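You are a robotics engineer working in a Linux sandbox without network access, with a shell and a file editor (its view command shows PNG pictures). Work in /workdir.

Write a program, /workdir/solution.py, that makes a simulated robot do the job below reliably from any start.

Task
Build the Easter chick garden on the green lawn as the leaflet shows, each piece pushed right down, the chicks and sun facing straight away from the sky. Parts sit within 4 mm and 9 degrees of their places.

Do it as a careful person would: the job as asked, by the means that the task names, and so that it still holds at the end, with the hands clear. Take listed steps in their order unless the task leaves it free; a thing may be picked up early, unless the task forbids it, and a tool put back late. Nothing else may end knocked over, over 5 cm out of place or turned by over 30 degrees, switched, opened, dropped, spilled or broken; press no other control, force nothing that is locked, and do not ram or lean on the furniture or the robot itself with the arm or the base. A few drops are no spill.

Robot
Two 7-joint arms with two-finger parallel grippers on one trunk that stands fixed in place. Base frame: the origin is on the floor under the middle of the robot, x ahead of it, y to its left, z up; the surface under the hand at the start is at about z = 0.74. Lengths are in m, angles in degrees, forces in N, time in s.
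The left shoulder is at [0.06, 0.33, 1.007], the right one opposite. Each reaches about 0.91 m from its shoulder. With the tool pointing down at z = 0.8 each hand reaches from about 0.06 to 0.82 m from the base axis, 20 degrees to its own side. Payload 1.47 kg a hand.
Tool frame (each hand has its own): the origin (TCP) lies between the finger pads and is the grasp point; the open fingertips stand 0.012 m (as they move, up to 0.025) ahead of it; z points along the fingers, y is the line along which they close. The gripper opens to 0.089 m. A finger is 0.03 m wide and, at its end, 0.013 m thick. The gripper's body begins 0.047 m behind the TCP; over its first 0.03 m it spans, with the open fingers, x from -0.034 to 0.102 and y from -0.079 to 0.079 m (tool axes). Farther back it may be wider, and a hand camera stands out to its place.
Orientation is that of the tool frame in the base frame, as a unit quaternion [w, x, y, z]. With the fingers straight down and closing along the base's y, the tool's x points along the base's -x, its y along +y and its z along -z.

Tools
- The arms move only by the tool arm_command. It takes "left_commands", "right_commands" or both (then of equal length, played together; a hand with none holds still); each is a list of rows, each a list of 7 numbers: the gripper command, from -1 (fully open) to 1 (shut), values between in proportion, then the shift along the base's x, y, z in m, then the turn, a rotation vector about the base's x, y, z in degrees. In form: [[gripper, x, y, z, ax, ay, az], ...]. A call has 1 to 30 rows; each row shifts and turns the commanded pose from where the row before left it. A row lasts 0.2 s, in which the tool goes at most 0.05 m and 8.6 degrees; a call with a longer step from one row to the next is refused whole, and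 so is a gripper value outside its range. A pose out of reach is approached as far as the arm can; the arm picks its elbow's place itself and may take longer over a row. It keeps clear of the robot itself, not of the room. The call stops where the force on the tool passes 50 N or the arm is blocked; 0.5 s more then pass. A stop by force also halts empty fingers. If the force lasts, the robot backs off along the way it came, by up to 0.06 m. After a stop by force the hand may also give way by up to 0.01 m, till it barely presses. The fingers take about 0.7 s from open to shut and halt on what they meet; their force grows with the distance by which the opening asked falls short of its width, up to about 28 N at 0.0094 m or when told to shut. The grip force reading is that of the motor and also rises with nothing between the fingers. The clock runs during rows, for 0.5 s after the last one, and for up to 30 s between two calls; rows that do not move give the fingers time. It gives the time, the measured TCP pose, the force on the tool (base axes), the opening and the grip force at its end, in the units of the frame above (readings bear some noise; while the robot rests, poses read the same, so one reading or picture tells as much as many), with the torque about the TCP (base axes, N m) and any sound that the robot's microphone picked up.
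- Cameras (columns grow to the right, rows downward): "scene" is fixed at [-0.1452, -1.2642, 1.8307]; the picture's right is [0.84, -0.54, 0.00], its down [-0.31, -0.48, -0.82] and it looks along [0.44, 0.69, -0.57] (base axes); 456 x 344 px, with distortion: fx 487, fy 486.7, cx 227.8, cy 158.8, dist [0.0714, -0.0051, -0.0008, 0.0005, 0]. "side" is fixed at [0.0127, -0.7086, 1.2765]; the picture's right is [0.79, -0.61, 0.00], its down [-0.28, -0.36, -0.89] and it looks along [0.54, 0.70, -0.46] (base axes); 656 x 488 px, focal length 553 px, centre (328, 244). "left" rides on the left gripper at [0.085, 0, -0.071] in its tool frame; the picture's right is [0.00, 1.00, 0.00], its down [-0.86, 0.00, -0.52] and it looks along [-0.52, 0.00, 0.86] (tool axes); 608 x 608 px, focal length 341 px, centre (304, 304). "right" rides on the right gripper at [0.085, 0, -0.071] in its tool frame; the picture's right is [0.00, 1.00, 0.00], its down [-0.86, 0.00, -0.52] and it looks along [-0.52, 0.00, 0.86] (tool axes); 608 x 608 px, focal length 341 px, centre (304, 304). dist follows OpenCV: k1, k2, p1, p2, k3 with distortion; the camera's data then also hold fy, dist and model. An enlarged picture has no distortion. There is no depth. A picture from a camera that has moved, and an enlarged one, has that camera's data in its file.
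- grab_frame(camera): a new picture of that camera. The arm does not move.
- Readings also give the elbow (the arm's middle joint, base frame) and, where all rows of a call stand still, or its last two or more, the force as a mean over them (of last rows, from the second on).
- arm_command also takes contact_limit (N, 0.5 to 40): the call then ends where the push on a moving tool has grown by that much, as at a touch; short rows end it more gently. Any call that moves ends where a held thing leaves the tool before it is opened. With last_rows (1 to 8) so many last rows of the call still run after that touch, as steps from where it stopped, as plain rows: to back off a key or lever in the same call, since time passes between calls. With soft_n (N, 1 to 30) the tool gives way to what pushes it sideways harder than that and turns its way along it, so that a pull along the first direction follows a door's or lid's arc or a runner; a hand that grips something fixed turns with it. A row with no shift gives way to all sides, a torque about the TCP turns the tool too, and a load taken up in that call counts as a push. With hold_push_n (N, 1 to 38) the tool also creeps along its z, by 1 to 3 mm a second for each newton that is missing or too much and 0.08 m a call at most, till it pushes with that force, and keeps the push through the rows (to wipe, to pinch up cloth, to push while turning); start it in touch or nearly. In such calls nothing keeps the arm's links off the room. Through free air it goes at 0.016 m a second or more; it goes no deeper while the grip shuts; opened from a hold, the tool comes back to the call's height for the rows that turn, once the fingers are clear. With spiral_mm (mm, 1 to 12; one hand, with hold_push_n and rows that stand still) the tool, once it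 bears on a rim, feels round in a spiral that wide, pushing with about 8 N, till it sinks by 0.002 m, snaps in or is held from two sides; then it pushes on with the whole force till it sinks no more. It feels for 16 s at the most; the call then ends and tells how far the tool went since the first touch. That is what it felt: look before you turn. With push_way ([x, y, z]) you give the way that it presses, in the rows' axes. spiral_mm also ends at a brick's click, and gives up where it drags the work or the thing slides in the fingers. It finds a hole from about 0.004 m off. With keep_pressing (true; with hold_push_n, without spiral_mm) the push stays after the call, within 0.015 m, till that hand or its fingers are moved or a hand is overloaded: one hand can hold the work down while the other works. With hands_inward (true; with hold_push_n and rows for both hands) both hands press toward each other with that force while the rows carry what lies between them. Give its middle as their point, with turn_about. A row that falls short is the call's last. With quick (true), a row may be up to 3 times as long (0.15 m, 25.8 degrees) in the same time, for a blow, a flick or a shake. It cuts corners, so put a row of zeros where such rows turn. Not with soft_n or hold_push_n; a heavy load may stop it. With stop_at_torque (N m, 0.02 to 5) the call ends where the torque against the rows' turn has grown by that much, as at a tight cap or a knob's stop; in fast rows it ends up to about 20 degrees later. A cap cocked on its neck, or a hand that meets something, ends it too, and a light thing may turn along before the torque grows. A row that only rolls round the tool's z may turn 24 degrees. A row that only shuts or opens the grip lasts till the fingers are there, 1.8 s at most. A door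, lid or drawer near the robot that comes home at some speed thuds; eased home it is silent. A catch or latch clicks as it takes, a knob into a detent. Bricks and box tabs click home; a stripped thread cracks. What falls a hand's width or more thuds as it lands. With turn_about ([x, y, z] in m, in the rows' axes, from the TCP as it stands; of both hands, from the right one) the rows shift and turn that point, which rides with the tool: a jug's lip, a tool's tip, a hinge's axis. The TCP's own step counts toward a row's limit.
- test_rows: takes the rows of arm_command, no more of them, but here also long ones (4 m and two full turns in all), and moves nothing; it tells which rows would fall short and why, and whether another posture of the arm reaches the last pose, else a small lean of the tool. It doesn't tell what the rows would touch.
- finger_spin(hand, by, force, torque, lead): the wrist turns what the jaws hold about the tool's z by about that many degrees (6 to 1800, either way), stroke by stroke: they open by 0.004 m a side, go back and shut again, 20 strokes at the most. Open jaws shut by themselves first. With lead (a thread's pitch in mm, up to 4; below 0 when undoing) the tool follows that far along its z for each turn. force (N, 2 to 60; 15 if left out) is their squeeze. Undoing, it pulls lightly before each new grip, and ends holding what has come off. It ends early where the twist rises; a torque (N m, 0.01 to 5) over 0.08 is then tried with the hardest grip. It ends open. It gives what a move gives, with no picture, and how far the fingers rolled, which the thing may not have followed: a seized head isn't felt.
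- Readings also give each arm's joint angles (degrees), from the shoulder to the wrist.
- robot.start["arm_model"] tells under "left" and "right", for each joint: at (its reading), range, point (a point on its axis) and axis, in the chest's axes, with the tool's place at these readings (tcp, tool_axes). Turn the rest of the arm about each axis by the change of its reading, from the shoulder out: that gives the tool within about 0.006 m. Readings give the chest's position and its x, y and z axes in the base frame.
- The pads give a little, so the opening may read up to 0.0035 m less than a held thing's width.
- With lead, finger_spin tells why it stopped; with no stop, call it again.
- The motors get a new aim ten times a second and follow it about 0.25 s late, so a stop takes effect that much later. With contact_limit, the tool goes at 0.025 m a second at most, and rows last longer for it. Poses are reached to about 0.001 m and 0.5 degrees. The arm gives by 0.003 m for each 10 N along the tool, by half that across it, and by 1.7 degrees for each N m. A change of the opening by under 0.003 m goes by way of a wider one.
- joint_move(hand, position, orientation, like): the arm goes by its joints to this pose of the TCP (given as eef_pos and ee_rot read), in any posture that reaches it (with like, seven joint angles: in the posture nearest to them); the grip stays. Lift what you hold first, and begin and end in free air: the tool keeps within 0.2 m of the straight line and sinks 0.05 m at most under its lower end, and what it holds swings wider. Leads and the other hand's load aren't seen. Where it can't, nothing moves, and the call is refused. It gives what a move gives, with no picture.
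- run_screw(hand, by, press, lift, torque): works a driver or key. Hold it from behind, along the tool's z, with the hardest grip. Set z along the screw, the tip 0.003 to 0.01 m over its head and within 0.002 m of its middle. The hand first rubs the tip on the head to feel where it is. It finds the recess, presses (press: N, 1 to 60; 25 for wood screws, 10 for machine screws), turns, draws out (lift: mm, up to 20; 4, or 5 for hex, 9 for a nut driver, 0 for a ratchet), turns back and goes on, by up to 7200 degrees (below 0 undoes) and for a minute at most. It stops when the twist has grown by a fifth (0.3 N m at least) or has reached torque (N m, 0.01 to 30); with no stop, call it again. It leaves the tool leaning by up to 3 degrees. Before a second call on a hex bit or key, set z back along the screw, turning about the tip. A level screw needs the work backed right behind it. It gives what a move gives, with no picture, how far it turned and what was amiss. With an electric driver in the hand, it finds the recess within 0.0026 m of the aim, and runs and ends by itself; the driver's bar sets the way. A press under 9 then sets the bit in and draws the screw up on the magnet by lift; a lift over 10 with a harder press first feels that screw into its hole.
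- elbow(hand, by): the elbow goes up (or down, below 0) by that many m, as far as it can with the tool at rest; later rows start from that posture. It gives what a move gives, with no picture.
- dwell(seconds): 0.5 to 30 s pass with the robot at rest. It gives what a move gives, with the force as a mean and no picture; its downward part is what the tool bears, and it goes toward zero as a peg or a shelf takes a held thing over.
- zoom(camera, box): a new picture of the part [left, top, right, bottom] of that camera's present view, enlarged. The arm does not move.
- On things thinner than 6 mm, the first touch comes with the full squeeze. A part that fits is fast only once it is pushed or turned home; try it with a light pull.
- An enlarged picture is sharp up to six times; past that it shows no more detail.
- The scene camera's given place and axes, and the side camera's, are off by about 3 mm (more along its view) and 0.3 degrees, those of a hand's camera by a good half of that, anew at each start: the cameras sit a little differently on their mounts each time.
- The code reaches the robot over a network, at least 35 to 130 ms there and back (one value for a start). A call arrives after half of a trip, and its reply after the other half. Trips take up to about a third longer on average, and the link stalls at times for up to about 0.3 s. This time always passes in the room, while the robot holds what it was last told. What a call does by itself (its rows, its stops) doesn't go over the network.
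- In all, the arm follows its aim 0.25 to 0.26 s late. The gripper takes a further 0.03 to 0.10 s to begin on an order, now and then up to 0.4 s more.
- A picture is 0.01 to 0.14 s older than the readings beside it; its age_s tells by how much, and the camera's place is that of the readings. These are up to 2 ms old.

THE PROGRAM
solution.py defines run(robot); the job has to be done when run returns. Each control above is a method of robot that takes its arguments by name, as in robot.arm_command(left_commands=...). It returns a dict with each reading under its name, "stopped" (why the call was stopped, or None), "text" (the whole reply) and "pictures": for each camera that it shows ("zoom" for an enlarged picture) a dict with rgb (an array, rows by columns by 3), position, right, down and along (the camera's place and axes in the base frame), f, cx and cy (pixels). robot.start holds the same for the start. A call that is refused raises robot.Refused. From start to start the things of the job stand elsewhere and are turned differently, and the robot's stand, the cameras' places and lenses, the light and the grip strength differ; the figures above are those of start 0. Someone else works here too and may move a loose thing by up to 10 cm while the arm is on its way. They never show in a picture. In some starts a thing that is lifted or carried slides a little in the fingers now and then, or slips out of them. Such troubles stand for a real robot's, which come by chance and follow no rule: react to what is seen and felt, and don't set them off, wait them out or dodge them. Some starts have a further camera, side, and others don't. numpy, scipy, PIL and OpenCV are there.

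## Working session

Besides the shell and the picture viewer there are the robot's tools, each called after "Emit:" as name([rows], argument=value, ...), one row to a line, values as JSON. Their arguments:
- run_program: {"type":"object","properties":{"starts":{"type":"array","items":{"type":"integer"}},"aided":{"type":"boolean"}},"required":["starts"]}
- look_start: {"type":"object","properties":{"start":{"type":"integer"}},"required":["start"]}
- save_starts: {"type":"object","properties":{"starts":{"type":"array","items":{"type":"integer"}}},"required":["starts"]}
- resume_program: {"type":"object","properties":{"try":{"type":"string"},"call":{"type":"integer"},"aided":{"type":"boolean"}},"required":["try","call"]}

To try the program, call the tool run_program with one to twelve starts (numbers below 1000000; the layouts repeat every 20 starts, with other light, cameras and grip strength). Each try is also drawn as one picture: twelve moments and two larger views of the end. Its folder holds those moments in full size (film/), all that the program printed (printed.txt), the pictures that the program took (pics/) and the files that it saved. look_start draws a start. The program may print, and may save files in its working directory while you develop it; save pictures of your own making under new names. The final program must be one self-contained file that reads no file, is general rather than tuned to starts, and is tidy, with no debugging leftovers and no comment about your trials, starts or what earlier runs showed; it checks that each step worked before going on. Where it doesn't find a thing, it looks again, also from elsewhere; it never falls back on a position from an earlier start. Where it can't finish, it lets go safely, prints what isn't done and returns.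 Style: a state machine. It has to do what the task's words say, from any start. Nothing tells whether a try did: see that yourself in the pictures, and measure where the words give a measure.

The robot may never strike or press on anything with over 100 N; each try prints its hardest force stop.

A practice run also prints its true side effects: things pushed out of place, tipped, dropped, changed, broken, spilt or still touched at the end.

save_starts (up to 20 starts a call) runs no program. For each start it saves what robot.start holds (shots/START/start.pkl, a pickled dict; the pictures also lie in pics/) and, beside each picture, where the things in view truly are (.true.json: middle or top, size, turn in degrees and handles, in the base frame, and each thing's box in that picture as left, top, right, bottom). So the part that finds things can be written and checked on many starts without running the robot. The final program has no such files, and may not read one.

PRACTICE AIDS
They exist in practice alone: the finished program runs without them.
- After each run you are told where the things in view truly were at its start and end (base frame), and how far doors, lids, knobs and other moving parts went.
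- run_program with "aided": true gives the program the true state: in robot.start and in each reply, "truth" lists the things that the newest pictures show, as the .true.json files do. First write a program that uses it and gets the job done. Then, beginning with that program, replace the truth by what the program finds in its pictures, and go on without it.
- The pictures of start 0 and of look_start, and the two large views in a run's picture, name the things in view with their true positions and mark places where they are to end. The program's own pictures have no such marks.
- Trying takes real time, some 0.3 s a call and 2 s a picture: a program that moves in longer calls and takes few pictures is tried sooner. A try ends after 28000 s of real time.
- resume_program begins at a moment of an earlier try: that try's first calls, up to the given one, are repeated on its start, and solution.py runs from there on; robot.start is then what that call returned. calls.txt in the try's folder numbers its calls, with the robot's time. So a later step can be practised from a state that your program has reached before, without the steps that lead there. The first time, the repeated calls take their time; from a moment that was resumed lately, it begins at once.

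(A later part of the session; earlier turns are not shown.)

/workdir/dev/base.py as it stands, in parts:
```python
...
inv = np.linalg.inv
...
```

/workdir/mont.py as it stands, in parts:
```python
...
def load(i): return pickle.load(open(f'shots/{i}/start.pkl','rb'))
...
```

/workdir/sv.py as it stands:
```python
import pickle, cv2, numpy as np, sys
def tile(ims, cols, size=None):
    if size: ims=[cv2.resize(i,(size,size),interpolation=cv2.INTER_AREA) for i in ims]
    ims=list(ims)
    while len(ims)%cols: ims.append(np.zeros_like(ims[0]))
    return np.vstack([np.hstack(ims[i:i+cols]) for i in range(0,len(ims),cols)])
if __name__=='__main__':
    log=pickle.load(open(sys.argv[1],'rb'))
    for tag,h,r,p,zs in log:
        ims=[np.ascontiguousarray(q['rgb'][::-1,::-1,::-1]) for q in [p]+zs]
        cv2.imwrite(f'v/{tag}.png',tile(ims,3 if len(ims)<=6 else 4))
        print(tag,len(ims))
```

```bash
mkdir -p /workdir/src && cd /workdir/src && cat > p1.py <<'E'
"""Builds the Easter chick garden.

Lengths are in mm, angles in degrees, and a pose is a 4 x 4 matrix in the base frame.
"""
import itertools
from dataclasses import dataclass, field

import cv2
import numpy as np
from numpy.linalg import inv, norm
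from scipy import ndimage
from scipy.optimize import least_squares
from scipy.spatial import ConvexHull
from scipy.spatial.transform import Rotation


# ---------------------------------------------------------------- poses

def shift(x=0, y=0, z=0):
    pose = np.eye(4)
    pose[:3, 3] = x, y, z
    return pose


def spin(vector):
    pose = np.eye(4)
    pose[:3, :3] = Rotation.from_rotvec(vector, degrees=True).as_matrix()
    return pose


def turn(axis, angle):
    return spin(np.eye(3)['xyz'.index(axis)] * angle)


def twist(six):
    return shift(*six[:3]) @ spin(six[3:6])


def rotvec(pose):
    return Rotation.from_matrix(pose[:3, :3]).as_rotvec(degrees=True)


def apply(pose, points):
    return np.asarray(points) @ pose[:3, :3].T + pose[:3, 3]


def unit(vectors):
    return vectors / norm(vectors, axis=-1, keepdims=True)


def wrap(angle, period=360):
    return (angle + period / 2) % period - period / 2


def yaw_of(pose):
    """The turn about z that is left when the lean is taken out."""
    return np.degrees(np.arctan2(pose[1, 0] - pose[0, 1], pose[0, 0] + pose[1, 1]))


def lean_of(pose):
    return np.degrees(np.arccos(np.clip(pose[2, 2], -1, 1)))


def span(half, step):
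    return np.arange(-int(half / step), int(half / step) + 1) * step


def grid(xs, ys, zs):
    return np.array(list(itertools.product(xs, ys, zs)), float)


E
cat > p2.py <<'E'
# ---------------------------------------------------------------- the kit

class Solid:
    """A thing made of convex parts, each given as (colour, corners)."""

    def __init__(self, parts):
        hulls = [ConvexHull(corners) for _, corners in parts]
        faces = [np.unique(hull.equations.round(6), axis=0) for hull in hulls]
        self.colours = np.array([colour for colour, _ in parts])
        self.parts = [hull.points[hull.vertices] for hull in hulls]
        self.corners = np.vstack(self.parts)
        self.low, self.high = self.corners.min(0), self.corners.max(0)
        self.faces = np.vstack(faces)
        self.first_face = np.cumsum([0] + [len(f) for f in faces[:-1]])
        self.hulls = hulls

    def cast(self, pose, eye, rays):
        """How far each ray (row) goes till it meets each part (column)."""
        slope = rays @ pose[:3, :3] @ self.faces[:, :3].T
        reach = -(self.faces @ np.r_[apply(inv(pose), eye), 1]) / (slope + 1e-12)
        enter = np.maximum.reduceat(np.where(slope < 0, reach, 0), self.first_face, axis=1)
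        leave = np.minimum.reduceat(np.where(slope >= 0, reach, np.inf), self.first_face, axis=1)
        return np.where(enter < leave, enter, np.inf)

    @cached_property
    def skin(self):
        """Points spread over the outer surface, as {colour: (points, normals)}."""
        dice, skin = np.random.default_rng(0), {}
        for colour in sorted(set(self.colours)):
            hulls = [hull for hull, c in zip(self.hulls, self.colours) if c == colour]
            facets = np.vstack([hull.points[hull.simplices] for hull in hulls])
            normals = np.vstack([hull.equations[:, :3] for hull in hulls])
            area = norm(np.cross(facets[:, 1] - facets[:, 0], facets[:, 2] - facets[:, 0]), axis=1)
            drawn = dice.choice(len(area), 2000, p=area / area.sum())
            points = np.einsum('nk,nkd->nd', dice.dirichlet((1, 1, 1), 2000), facets[drawn])
            depth = (points + .01 * normals[drawn]) @ self.faces[:, :3].T + self.faces[:, 3]
            outer = np.maximum.reduceat(depth, self.first_face, axis=1).min(1) > 0
            skin[colour] = points[outer], normals[drawn][outer]
        return skin


def lathe(*profile, sides=20):
    angles = np.arange(sides) * 2 * np.pi / sides
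    return np.array([(r * np.cos(a), r * np.sin(a), z) for z, r in profile for a in angles])


def ball(centre, radius, lowest=-90):
    angles = np.radians(np.linspace(lowest, 90, 9))
    return lathe(*zip(radius * np.sin(angles), radius * np.cos(angles))) + centre


def peg(depth, top=1):
    return lathe((-depth, 1.7), (2.5 - depth, 3), (top, 3), sides=12)


def plate(outline, half):
    return np.array([(x, y, z) for x, z in outline for y in (-half, half)], float)


def picket(x, half):
    return plate([(x - 6, 0), (x + 6, 0), (x + 6, 47), (x, 55), (x - 6, 47)], half)


def pair(colour, corners):
    return [(colour, np.array(corners) * (side, 1, 1)) for side in (-1, 1)]


@dataclass(eq=False)
class Kind:
    """A sort of piece. Its origin lies where it is seated; z is up and it faces along -y."""
    name: str
    solid: Solid
    grip_height: float
    grip_width: float
    closing: tuple = tuple(range(0, 360, 15))   # turns from y at which the fingers may close
    period: int = 0                             # turn after which it looks the same; 0 if round
    flat: bool = False                          # stands on a tab in a slot, not on a peg

    @property
    def depth(self):
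        return -self.solid.low[2]


def tulip(colour):
    blossom = lathe((28, 3), (31, 8.5), (37, 11.2), (46, 11.2), (54, 9.5))
    return Kind(colour + ' tulip', Solid([(colour, blossom), ('green', peg(16, 29))]), 44, 22)


RED, PURPLE, PINK = tulip('red'), tulip('purple'), tulip('pink')
NEST = Kind('nest', Solid([
    ('raffia', lathe((0, 16), (4, 22), (8, 25), (21.5, 25))),
    ('wood', peg(14))]), 15, 50)
EGG = Kind('egg', Solid([
    ('blue', lathe((0, 8), (4, 11.5), (9, 14), (15, 15), (22, 14.4), (28, 12.8), (33, 10.2),
                   (37, 6.8), (39.3, 3.5), (40.2, 0))),
    ('wood', peg(9.7))]), 26, 30)
SUN = Kind('sun', Solid([
    ('gold', apply(shift(z=100) @ turn('x', 90), lathe((-4, 19.5), (4, 19.5)))),
    *[('gold', apply(shift(z=100) @ turn('y', angle), plate([(-4, 18), (4, 18), (0, 28.5)], 1)))
      for angle in range(0, 360, 30)],
    ('green', lathe((0, 11), (3, 11), (7, 9), (10, 4))),
    ('wood', peg(14, 82))]), 102, 8, (0, 180), 180)
SKY = Kind('sky', Solid([
    ('blue', grid((-125, 125), (-2.5, 2.5), (-16, 124))),
    ('green', grid((-125, 125), (-2.55, 0), (0, 12)))]), 108, 5, (0, 180), 360, True)
BODY = Kind('chick body', Solid([
    ('yellow', lathe((0, 12), (4, 16.3), (10, 19.5), (18, 20.7), (26, 19.8), (33, 17.2),
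                     (39, 13), (44.3, 7.8))),
    *pair('yellow', [(x, y, z) for x in (21, 23)
                     for y, z in ((-9.5, 20), (-6, 27), (2, 29.5), (19, 20), (-2, 12.5), (-7, 14))]),
    ('yellow', [(x, y, z) for x in (-2, 2) for y, z in ((16, 20), (16, 29), (30, 34.5), (30, 32))]),
    *pair('orange', [(x, y, z) for z in (0, 2) for x, y in ((6.5, -10), (11.3, -21), (18.7, -23))]),
    *pair('orange', [(x, y, z) for z in (0, 2) for x, y in ((6.5, -10), (11.3, -21), (6.5, -26.5))]),
    ('wood', peg(13.7))]), 24, 46, (90, 270), 360)
HEAD = Kind('chick head', Solid([
    ('yellow', ball((0, 0, 13.3), 15.9, -57)),
    ('orange', [(-4.8, -14.5, 12.3), (4.8, -14.5, 12.3), (0, -14.5, 7.5), (0, -14.5, 17.1),
                (0, -25.5, 12.3)]),
    *pair('pale', ball((7.4, -11, 20.3), 3.4)),
    ('wood', peg(13))]), 17, 31, (90, 270, 75, 105, 255, 285), 360)
WICKET = Kind('wicket', Solid([
    ('pink', plate([(-23, -16), (23, -16), (23, 45), (8, 54), (-8, 54), (-23, 45)], 1.5))]),
    46, 3, (0, 180), 180, True)
PANEL = Kind('fence panel', Solid([
    *[('dark', picket(x, 1.45)) for x in np.linspace(-49, 49, 6)],
    *[('light', (picket(0, 1.5) - (0, 0, 27)) * (.99, 1, .99) + (x, 0, 27)) for x in np.linspace(-49, 49, 6)],
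    *[('light', grid((-49, 49), (-1.5, 1.5), z)) for z in ((10, 17), (30, 37))],
    ('pale', grid((-55, 55), (-1.5, 1.5), (-16, 0)))]), 44, 3, (0, 180), 180, True)

# The leaflet, step by step: piece, its place in the lawn's frame (the sky is toward +y), its turn.
LEAFLET = [
    (NEST, (-4, 50, 0), 0), (EGG, (-4, 50, 13.5), 0), (SUN, (108, 68, 0), 0), (SKY, (0, 98, 0), 0),
    (RED, (-112, 60, 0), 0), (PURPLE, (-62, 62, 0), 0), (PINK, (55, 60, 0), 0),
    (PURPLE, (-112, -60, 0), 0), (RED, (112, -60, 0), 0),
    (BODY, (-72, -5, 0), 0), (BODY, (72, -5, 0), 0), (BODY, (0, -40, 0), 0),
    (HEAD, (-72, -5, 44.3), 0), (HEAD, (72, -5, 44.3), 0), (HEAD, (0, -40, 44.3), 0),
    (WICKET, (0, -98, 0), 0), (PANEL, (-88, -98, 0), 0), (PANEL, (88, -98, 0), 0),
    (PANEL, (-148, -5, 0), 90), (PANEL, (148, -5, 0), 90)]
HOLES = np.array([place for kind, place, _ in LEAFLET if not kind.flat and place[2] == 0], float)
LAWN = Solid([('green', grid((-160, 160), (-110, 110), (-40, 0)))])
TABLE_HEIGHT, LAWN_HEIGHT, TRAY_HEIGHT = 740, 40, 27


E
sed -i 's/^from dataclasses import dataclass, field/from dataclasses import dataclass\nfrom functools import cached_property/' p1.py
cat > p3.py <<'E'
# ---------------------------------------------------------------- seeing

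# Hue, how far it may be off, and the least saturation.
HUES = {'red': (2, 12, .55), 'orange': (24, 12, .5), 'raffia': (24, 9, .4), 'wood': (34, 16, .17),
        'gold': (38, 13, .66), 'yellow': (52, 12, .45), 'green': (115, 30, .28),
        'blue': (214, 22, .28), 'purple': (274, 22, .28), 'pink': (338, 20, .22)}


def ramp(values, zero, one):
    return np.clip((values - zero) / (one - zero), 0, 1)


class View:
    """A picture from a hand camera, with the pose that it was taken from."""

    def __init__(self, picture, mount):
        self.rgb = picture['rgb']
        self.nominal = shift(*np.array(picture['position']) * 1000)
        self.nominal[:3, :3] = np.array([picture['right'], picture['down'], picture['along']]).T
        self.pose = self.nominal @ mount
        self.focal = picture['f']
        self.centre = np.array([picture['cx'], picture['cy']]) - .5
        self.size = self.rgb.shape[0]
        self.maps = {}

    @property
    def eye(self):
        return self.pose[:3, 3]

    @cached_property
    def hsv(self):
        rgb = cv2.GaussianBlur(self.rgb.astype(np.float32) / 255, (0, 0), .6)
        grey = rgb[(rgb.min(2) > .7 * rgb.max(2)) & (rgb.max(2) > .3)]
        if len(grey) > .05 * self.size ** 2:
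            cast = np.median(grey / grey.mean(1, keepdims=True), axis=0)
            rgb = rgb / cast
        return cv2.split(cv2.cvtColor(rgb, cv2.COLOR_RGB2HSV))

    def likeness(self, colour):
        """For each pixel, from 0 to 1, how much it looks like that colour."""
        if colour not in self.maps:
            hue, saturation, value = self.hsv
            if colour in HUES:
                middle, width, least = HUES[colour]
                like = (ramp(abs(wrap(hue - middle)), width + 4, width - 4) * ramp(value, .08, .14)
                        * ramp(saturation, least - .1, least + .1))
            elif colour == 'black':
                like = ramp(value, .45, .25) * ramp(saturation, .45, .3)
            elif colour == 'pale':
                like = ramp(saturation, .45, .25)
            else:
                contrast = value / (cv2.GaussianBlur(value, (0, 0), self.focal / 60) + .01)
                like = (ramp(contrast, 1, .65) if colour == 'dark'
                        else ramp(contrast, .95, 1.15) * ramp(saturation, .4, .25))
            self.maps[colour] = like.astype(np.float32)
        return self.maps[colour]

    def project(self, points):
        local = (points - self.eye) @ self.pose[:3, :3]
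        return self.centre + self.focal * local[..., :2] / np.maximum(local[..., 2:], 1)

    def rays(self, pixels):
        return unit(np.c_[(pixels - self.centre) / self.focal, np.ones(len(pixels))] @ self.pose[:3, :3].T)

    def on_plane(self, pixels, plane):
        """Where the pixels' rays meet the plane z = 0 of a pose, as x and y of that pose."""
        eye, rays = apply(inv(plane), self.eye), self.rays(pixels) @ plane[:3, :3]
        return (eye - rays * eye[2] / rays[:, 2:])[:, :2]

    def inside(self, pixels):
        return ((pixels > 2) & (pixels < self.size - 3)).all(-1)

    def read(self, colour, pixels):
        return ndimage.map_coordinates(self.likeness(colour), (pixels[..., 1], pixels[..., 0]), order=1)


def vote(solid, views, attitude, offsets, floor=-np.inf):
    """For each offset of the solid: how much of its surface above floor shows the right colours."""
    total, weight = np.zeros(len(offsets)), np.zeros(len(offsets))
    for view in views:
        middles = offsets + apply(attitude, (solid.low + solid.high) / 2)
        seen = view.inside(view.project(middles))
        toward_eye = unit(view.eye - middles[seen])
        for colour, (points, normals) in solid.skin.items():
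            above = np.nonzero(points[:, 2] > floor)[0][:60]
            pixels = view.project(offsets[seen, None] + apply(attitude, points[above]))
            pixels = np.clip(pixels + .5, 0, view.size - 1).astype(int)
            facing = np.maximum(toward_eye @ attitude[:3, :3] @ normals[above].T, 0)
            total[seen] += (facing * view.likeness(colour)[pixels[..., 1], pixels[..., 0]]).sum(1)
            weight[seen] += facing.sum(1)
    return total / (weight + 3)


def best_vote(solid, views, attitudes, offsets, floor=-np.inf):
    """For each offset: the best vote over the attitudes, and which attitude got it."""
    votes = np.array([vote(solid, views, attitude, offsets, floor) for attitude in attitudes])
    return votes.max(0), votes.argmax(0)


def outline(solid, pose, view, screens):
    """Points of the solid at which the view should show one of its colours ending.

    Gives the points (solid's frame), the outward directions in the picture and the colours.
    screens are the (solid, pose) of other things, which may hide it.
    """
    pixels_per_mm = view.focal / norm(pose[:3, 3] - view.eye)
    points, outward, colours = [], [], []
    for colour, corners in zip(solid.colours, solid.parts):
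        pixels = view.project(apply(pose, corners))
        hull = cv2.convexHull(pixels.astype(np.float32), returnPoints=False)[:, 0]
        hull = np.r_[hull, hull[0]]
        edges = np.diff(pixels[hull], axis=0)
        along = np.r_[0, np.cumsum(norm(edges, axis=1))]
        marks = np.arange(.5, count := int(np.clip(along[-1] / pixels_per_mm / 1.5, 6, 120))) * along[-1] / count
        points.append(np.stack([np.interp(marks, along, axis) for axis in corners[hull].T], 1))
        outward.append(unit(edges[np.searchsorted(along, marks) - 1]) @ [[0, -1], [1, 0]])
        colours += [colour] * count
    points, outward, colours = np.vstack(points), np.vstack(outward), np.array(colours)
    pixels = view.project(apply(pose, points))
    keep = view.inside(pixels)
    for side in (-1, 1):
        rays = view.rays(pixels + side * .7 * pixels_per_mm * outward)
        reach = solid.cast(pose, view.eye, rays)
        met = np.isfinite(reach.min(1)) & (solid.colours[reach.argmin(1)] == colours)
        keep &= met if side < 0 else ~met
        for screen, place in screens:
            keep &= screen.cast(place, view.eye, rays).min(1) > norm(apply(pose, points) - view.eye, axis=1)
    return points[keep], outward[keep], colours[keep]


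def find_edges(view, pixels, outward, colours, reach):
    """Along each outward line: the pixel where the colour ends, and how clearly it does."""
    steps = np.arange(-reach - 2, reach + 2, .5)
    lines = pixels[:, None] + steps[:, None] * outward[:, None]
    like = np.zeros(lines.shape[:2])
    for colour in set(colours):
        like[colours == colour] = view.read(colour, lines[colours == colour])
    drop = np.maximum(like[:, :-8] + like[:, 2:-6] - like[:, 6:-2] - like[:, 8:], 0) / 2
    steps = steps[4:-4]
    rating = drop * np.exp(-(steps / reach) ** 2 / 2)
    peak = steps[rating.argmax(1)]
    share = drop ** 2 * (abs(steps - peak[:, None]) <= 2) + 1e-9
    return pixels + outward * (share @ steps / share.sum(1))[:, None], drop[np.arange(len(drop)), rating.argmax(1)]


def fit(solid, guess, views, screens, freedom):
    """Lays the solid's outline on the pictures.

    freedom tells how far each shift and turn of the guess may be off, and screens(view) what may
    hide the solid. Gives the pose and the share of the outline that the pictures bear out.
    """
    change, freedom = np.zeros(6), np.array(freedom, float)
    for reach in (5, 3, 2, 1.2, 1.2):
        pose, matches = guess @ twist(change), []
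        for view in views:
            points, outward, colours = outline(solid, pose, view, screens(view))
            if len(points):
                scale = view.focal / norm(pose[:3, 3] - view.eye)
                edges, clear = find_edges(view, view.project(apply(pose, points)), outward, colours,
                                          max(reach * scale, 2.5))
                matches.append((view, points, outward / scale, edges, clear))
        if sum(len(match[1]) for match in matches) < 12:
            return guess, 0
        clear = np.concatenate([match[4] for match in matches])

        def misses(x):
            return np.concatenate([((view.project(apply(guess @ twist(x), points)) - edges) * outward).sum(1)
                                   for view, points, outward, edges, _ in matches])

        slopes = np.array([misses(change + 1e-3 * e) - misses(change) for e in np.eye(6)]).T / 1e-3
        for _ in range(6):
            miss = misses(change)
            weight = ramp(clear, .15, .6) / (1 + (miss / (.3 * reach)) ** 2)
            change = change - np.linalg.solve((slopes.T * weight) @ slopes + np.diag(freedom ** -2.),
                                              slopes.T @ (weight * miss) + change / freedom ** 2)
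    return guess @ twist(change), np.mean((clear > .25) & (abs(misses(change)) < 1))


def holes_in(view):
    """The middles of the small round dark spots that green surrounds."""
    brightness = view.rgb[..., 1].astype(float)
    green = view.likeness('green') > .5
    if green.sum() < 1000:
        return np.zeros((0, 2))
    green &= brightness > .55 * np.median(brightness[green])
    spots = []
    for x, y, w, h, area in cv2.connectedComponentsWithStats((~green).astype(np.uint8))[2][1:]:
        if (area >= max(10, .55 * w * h) and max(w, h) <= min(2 * min(w, h), .05 * view.focal)
                and view.inside(np.array([(x - 1, y - 1), (x + w + 1, y + h + 1)])).all()):
            patch = brightness[y - 3:y + h + 3, x - 3:x + w + 3]
            darkness = ramp(patch / np.median(np.r_[patch[0], patch[-1]]), .85, .4)
            if darkness.sum() > 8:
                spots.append(np.array(ndimage.center_of_mass(darkness))[::-1] + (x - 3, y - 3))
    return np.array(spots).reshape(-1, 2)


def match_lawn(view):
    """The lawn's rough pose from the pattern of its holes, or None."""
    level = TABLE_HEIGHT + LAWN_HEIGHT
    spots = view.on_plane(holes_in(view), shift(z=level)) @ (1, 1j)
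    pattern = HOLES[:, :2] @ (1, 1j)
    best, lawn = 7.5, None
    for (a, b), (p, q) in itertools.product(itertools.combinations(spots, 2), itertools.permutations(pattern, 2)):
        factor = (b - a) / (q - p)
        if abs(abs(factor) - 1) < .15:
            rating = ramp(abs((a + factor * (pattern - p))[:, None] - spots).min(1), 5, 2).sum()
            if rating > best:
                middle = np.array([(a - factor * p).real, (a - factor * p).imag, level])
                best = rating
                lawn = shift(*view.eye + (middle - view.eye) / abs(factor)) @ turn('z', np.angle(factor, deg=True))
    return lawn


def calibrate(views, lawn):
    """From one hand's views of the holes: the lawn's pose, the camera's true mount and the misfit."""
    sightings = []
    for view in views:
        pixels = holes_in(view)
        gaps = norm(view.on_plane(pixels, lawn)[:, None] - HOLES[:, :2], axis=2)
        near = gaps.min(1) < 12
        sightings.append((view, pixels[near], HOLES[gaps.argmin(1)[near], :2]))

    def misses(x):
        for view in views:
            view.pose = view.nominal @ twist(x[6:])
        return np.concatenate([(view.on_plane(pixels, lawn @ twist(x)) - holes).ravel()
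                               for view, pixels, holes in sightings] + [.02 * x[6:]])

    x = least_squares(misses, np.zeros(12), loss='soft_l1', f_scale=.1).x
    enough = sum(len(pixels) >= 4 for _, pixels, _ in sightings) >= 3
    return lawn @ twist(x), twist(x[6:]), np.median(abs(misses(x))) if enough else np.inf


E
cd /workdir && cat > dev/t.py <<'E'
import sys, pickle, time, json, glob
sys.path.insert(0,'/workdir')
exec(''.join(open(f'/workdir/src/p{i}.py').read() for i in (1,2,3,4) if glob.glob(f'/workdir/src/p{i}.py')))
from sv import tile
np.set_printoptions(precision=2,suppress=True,linewidth=200)
def toolpose(r,h):
    q=r[h+'_ee_rot']; T=shift(*np.array(r[h+'_eef_pos'])*1000); T[:3,:3]=Rotation.from_quat([*q[1:],q[0]]).as_matrix(); return T
def P_(x, y, yaw): return shift(x, y, 768) @ turn('z', yaw)
TRUE = [(SKY, P_(580, 367, 0)), (SUN, P_(710, 215, -90)), (WICKET, P_(639, 215, -90)), (NEST, P_(550, 212, -90)), (EGG, P_(460, 212, -90))] + [(PANEL, P_(x, y, 0)) for x in (505, 655) for y in (276, 321)] \
  + [(c, P_(x, -405, -90)) for c, x in zip((RED,PURPLE,PURPLE,RED,PINK), (456, 518, 580, 642, 704))] + [(BODY, P_(x, -262, a - 90)) for x, a in ((470, 20), (570, -35), (670, 10))] + [(HEAD, P_(x, -340, a - 90)) for x, a in ((470, -30), (570, 15), (670, -50))]
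def overlay(v, things, screens=(), k=1):
    im = cv2.resize(v.rgb[..., ::-1], None, fx=k, fy=k, interpolation=cv2.INTER_CUBIC)
    for s, T in things:
        P,o,c=outline(s,T,v,screens)
        for u in (v.project(apply(T,P))+.5)*k-.5: cv2.circle(im,tuple(int(x) for x in np.clip(u*16,-1e5,1e5)),16,(255,0,255),-1,cv2.LINE_AA,4)
    return np.ascontiguousarray(im[::-1, ::-1])
def survey(n):
    log=pickle.load(open(f'/workdir/runs/010_start{n}/survey.pkl','rb')); out={}
    for hand in ('left','right'):
        V=[View(l[3],np.eye(4)) for l in log if l[1]==hand and l[0][:-1]==hand]
        L=match_lawn(V[0]); L,M,e=calibrate(V,L); out[hand]=(L,M,V,e)
    return {l[0]:l for l in log},out
E
cat > dev/t1.py <<'E'
from t import *
for n in (20,21,22,23):
    t0=time.time(); log,c=survey(n)
    for h,(L,M,V,e) in c.items(): print(n,h,L[:3,3],rotvec(turn('z',90)@L),M[:3,3],rotvec(M),round(e,3))
    print(time.time()-t0)
    for k,T in TRUE:
        V=c['left' if T[1,3]>0 else 'right'][2][3:]
        G=Solid([('',grid((-300,300),(-300,300),(-30,0)))])
        sc=[(G,T)]+[(k2.solid,T2) for k2,T2 in TRUE if T2 is not T and norm(T2[:3,3]-T[:3,3])<150]
        t0=time.time(); F,s=fit(k.solid,T@twist([1.5,-1.5,1,0,0,3 if k is not SKY else 1]),V,lambda v:sc,(5,5,3,1,1,10)); D=inv(T)@F
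        if n in (20,22): print('   ',f'{k.name:14s}',D[:3,3],rotvec(D),round(s,2),'vote',vote(k.solid,V,T,np.zeros((1,3)),0),round(time.time()-t0,2))
E
cd dev && python t1.py
```

```text
20 left [544.35 -24.83 779.89] [-0.06  0.05  0.07] [ 0.08  0.62 -0.06] [-0.09 -0.02 -0.03] 0.042
20 right [544.8  -24.67 782.01] [-0.04  0.03 -0.01] [-0.45  1.33 -0.17] [ 0.1  -0.07  0.06] 0.059
1.679699182510376
    sky            [-0.74  0.26 -0.9 ] [-0.33  0.08  0.05] 0.89 vote [0.72] 0.13
    sun            [-0.35 -0.39 -1.21] [0.26 0.02 0.65] 0.53 vote [0.79] 0.27
    wicket         [-0.68 -0.37 -1.77] [1.22 0.22 0.25] 0.86 vote [0.77] 0.11
    nest           [-0.34 -0.5  -2.58] [-0.18 -0.05  4.78] 0.8 vote [0.88] 0.12
    egg            [ 0.3  -0.67  0.59] [-0.36 -0.12  4.58] 0.64 vote [0.68] 0.1
    fence panel    [-0.26 -0.82  0.2 ] [-1.57 -0.12 -0.11] 0.52 vote [0.52] 0.45
    fence panel    [-0.17 -1.15  0.91] [-2.87 -0.42  0.23] 0.44 vote [0.48] 0.29
    fence panel    [-3.51 -2.63  3.96] [0.09 1.13 4.04] 0.22 vote [0.36] 0.29
    fence panel    [-2.   -0.93  0.57] [-2.6   0.34  0.13] 0.41 vote [0.4] 0.28
    red tulip      [ 0.29 -0.78 -1.13] [-0.74 -0.69 -1.  ] 0.58 vote [0.65] 0.13
    purple tulip   [ 0.19 -0.71  0.73] [-0.62 -1.06  6.09] 0.75 vote [0.68] 0.13
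    purple tulip   [ 0.02 -0.67  0.06] [-0.42 -0.73  0.51] 0.73 vote [0.66] 0.12
    red tulip      [ 0.2  -0.38 -0.74] [-0.31 -0.61  5.43] 0.61 vote [0.66] 0.12
    pink tulip     [ 0.28 -0.26 -1.01] [-0.48 -0.45  5.76] 0.83 vote [0.68] 0.15
    chick body     [-0.46  0.24  0.54] [-0.39  0.27  0.31] 0.65 vote [0.4] 0.32
    chick body     [-0.27 -0.2   0.77] [ 0.5  -0.17 -0.03] 0.68 vote [0.53] 0.29
    chick body     [-0.5  -0.09  1.32] [ 0.2  -0.11 -0.17] 0.63 vote [0.57] 0.26
    chick head     [-0.65 -0.16  0.59] [0.36 0.4  0.47] 0.8 vote [0.78] 0.21
    chick head     [-0.56  0.29  0.38] [0.04 0.12 0.35] 0.83 vote [0.79] 0.19
    chick head     [-0.26 -0.11  0.22] [0.6  0.01 0.5 ] 0.82 vote [0.83] 0.17
21 left [544.73 -25.32 779.87] [-0.    0.02  0.01] [-0.73 -1.74 -1.08] [ 0.21 -0.06 -0.15] 0.032
21 right [545.08 -24.95 781.57] [0.04 0.03 0.04] [1.71 0.05 0.86] [-0.09  0.13  0.02] 0.041
2.031719207763672
22 left [544.85 -25.18 778.81] [ 0.13 -0.12  0.03] [ 1.34 -0.78  4.2 ] [-0.05 -0.24  0.01] 0.059
22 right [545.52 -25.26 780.19] [0.05 0.05 0.03] [ 1.45 -2.42  0.5 ] [ 0.02 -0.27 -0.09] 0.062
1.6692533493041992
    sky            [ 0.05  0.69 -2.35] [ 0.12 -0.06 -0.04] 0.83 vote [0.63] 0.12
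    sun            [-0.26 -0.35 -2.48] [0.16 0.11 1.47] 0.37 vote [0.78] 0.25
    wicket         [-0.01  0.   -3.11] [1.16 0.04 0.51] 0.9 vote [0.76] 0.11
    nest           [ 0.03  0.23 -3.99] [-0.06  0.04  3.76] 0.8 vote [0.87] 0.12
    egg            [ 0.75  0.01 -0.47] [-0.17 -0.3   2.03] 0.62 vote [0.7] 0.08
    fence panel    [ 0.66 -0.76 -0.28] [-0.98 -0.19 -0.43] 0.46 vote [0.48] 0.33
    fence panel    [ 0.57 -1.18 -0.93] [-2.93  0.06  0.64] 0.42 vote [0.49] 0.29
    fence panel    [-2.35 -1.34  0.64] [-1.8   0.72  0.59] 0.44 vote [0.36] 0.41
    fence panel    [-2.2  -1.62 -0.02] [-2.96  0.59  0.24] 0.44 vote [0.39] 0.29
    red tulip      [ 0.84 -0.25  0.38] [-0.64 -0.73 -2.92] 0.52 vote [0.65] 0.11
    purple tulip   [ 1.35 -0.1  -1.47] [-0.55 -0.88  4.46] 0.69 vote [0.68] 0.11
    purple tulip   [ 1.29  0.14 -1.43] [-0.49 -0.71  0.68] 0.72 vote [0.67] 0.12
    red tulip      [ 1.37  0.39 -1.28] [-0.49 -0.43  5.58] 0.61 vote [0.66] 0.1
    pink tulip     [ 1.35  0.56 -0.82] [-0.28 -0.63  3.92] 0.78 vote [0.66] 0.12
    chick body     [ 0.78  0.93 -0.65] [-0.24 -0.02  0.21] 0.7 vote [0.38] 0.24
    chick body     [-0.07  0.76 -0.67] [-0.02 -0.07 -0.47] 0.64 vote [0.55] 0.26
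    chick body     [0.67 0.39 0.48] [ 0.22 -0.    0.3 ] 0.63 vote [0.55] 0.22
    chick head     [-0.04  0.98 -0.38] [0.28 0.31 0.7 ] 0.79 vote [0.78] 0.14
    chick head     [ 0.86  0.75 -0.37] [-0.07 -0.06 -0.3 ] 0.81 vote [0.74] 0.17
    chick head     [-0.23  1.53 -0.56] [ 0.73 -0.01  0.75] 0.83 vote [0.87] 0.13
23 left [545.43 -24.82 780.84] [0.02 0.03 0.02] [0.95 1.06 0.16] [-0.05  0.17  0.09] 0.036
23 right [544.85 -24.68 782.08] [0.04 0.07 0.05] [ 0.92  0.31 -3.4 ] [-0.18  0.07 -0.05] 0.037
1.6391687393188477
```

```bash
cd /workdir/dev && cat > t2.py <<'E'
from t import *
ims=[]
for n in (20,22):
    log,c=survey(n)
    V=c['left'][2][3:]
    for v in V:
        u=v.project(np.array([580,300,790.])).astype(int); x,y=np.clip(u-165,0,608-330)
        for m in (v.likeness('light'),v.likeness('dark')):
            pass
        im=np.stack([v.likeness('light'),v.likeness('light'),v.likeness('dark')],2)
        ims.append(cv2.resize((im*255).astype(np.uint8)[y:y+330,x:x+330][::-1,::-1],None,fx=2,fy=2,interpolation=cv2.INTER_CUBIC))
cv2.imwrite('../v/a.png',tile(ims,3))
E
python t2.py
```

```text
(no output)
```

View /workdir/v/a.png

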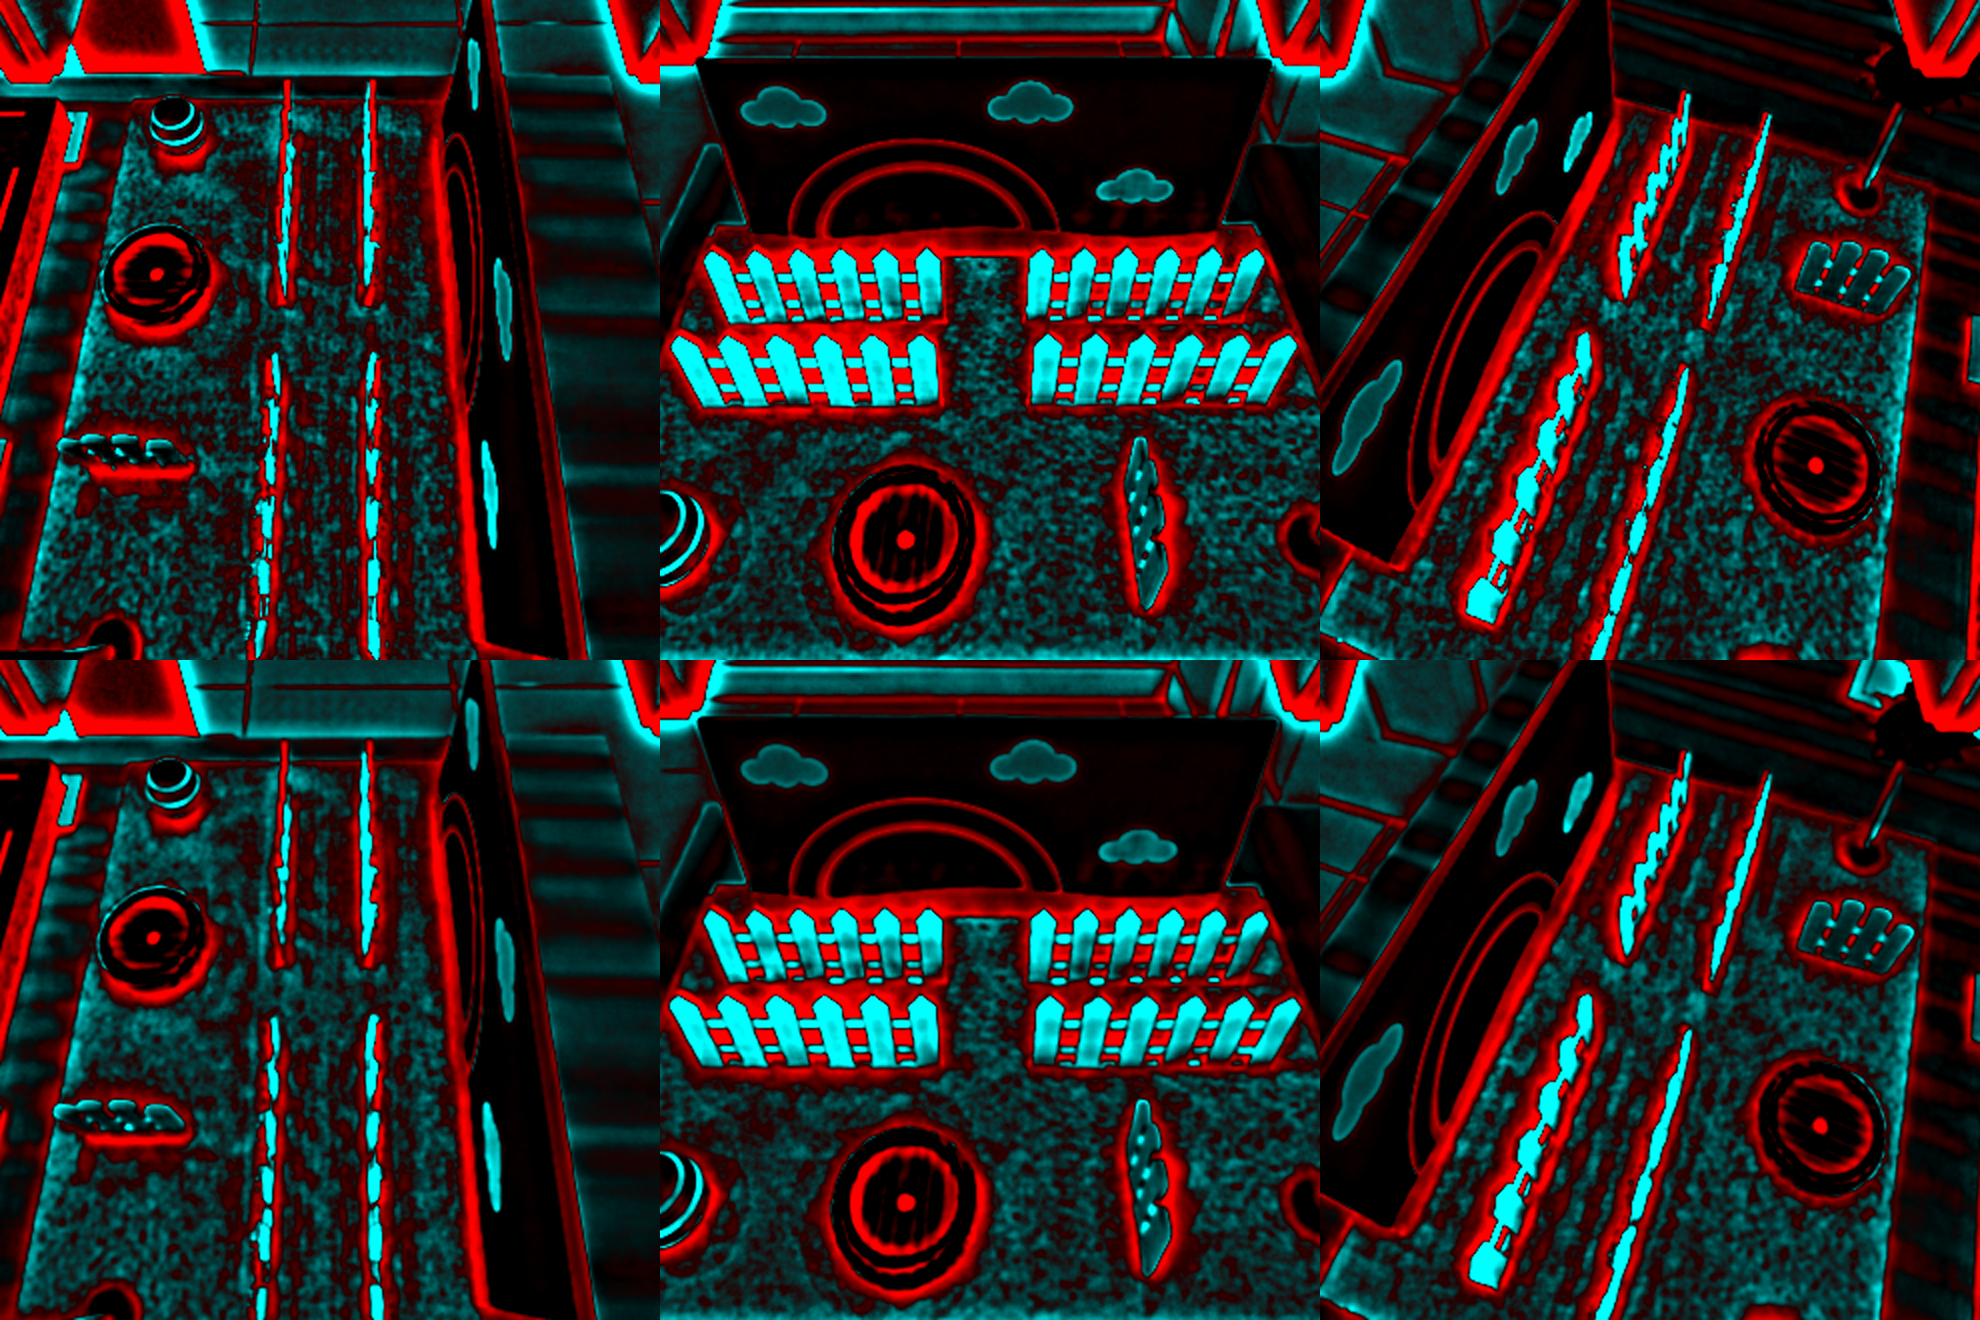

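```bash
cd /workdir/dev && sed -i 's/ramp(contrast, .95, 1.15)/ramp(contrast, 1, 1.18)/' ../src/p3.py && cat > t2.py <<'E'
from t import *
ims=[]
log,c=survey(21)
v=c['left'][2][4]
im=overlay(v,[(k.solid,T) for k,T in TRUE if k in(PANEL,WICKET,SUN,NEST)],(),5)
u=608*5-(v.project(np.array([590,280,790.]))*5).astype(int)
a=im[u[1]-400:u[1]+600,u[0]-900:u[0]+900]
for h,t in (('left','panel 135'),('left','sun 135'),('left','sun 45')):
    tag,o,r,p,zs=log[t]; v=View(zs[0],c[o][1]); H=toolpose(r,h)
    if 'panel' in t: k,T=PANEL,H@turn('y',180)@shift(z=-14-43)
    else: k,T=SUN,H@turn('y',180)@shift(z=-14)@turn('y',-25)@shift(z=-101)
    T,s=fit(k.solid,T,[v],lambda v:[],(3,.2,3,.3,3,.3)); print(s,inv(H)@T)
    ims.append(overlay(v,[(k.solid,T)])[:,:600])
cv2.imwrite('../v/a.png',np.vstack([a,np.hstack(ims)]))
E
python t2.py
```

```text
0.5996705107084019 [[-1.   -0.   -0.    0.41]
 [-0.    1.   -0.   -0.09]
 [ 0.   -0.   -1.   55.53]
 [ 0.    0.    0.    1.  ]]
0.8050541516245487 [[ -0.91  -0.     0.42 -42.07]
 [ -0.     1.    -0.    -0.01]
 [ -0.42  -0.    -0.91 105.71]
 [  0.     0.     0.     1.  ]]
0.7900355871886121 [[ -0.91   0.     0.42 -42.4 ]
 [  0.     1.     0.     0.01]
 [ -0.42   0.    -0.91 105.77]
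 [  0.     0.     0.     1.  ]]
```

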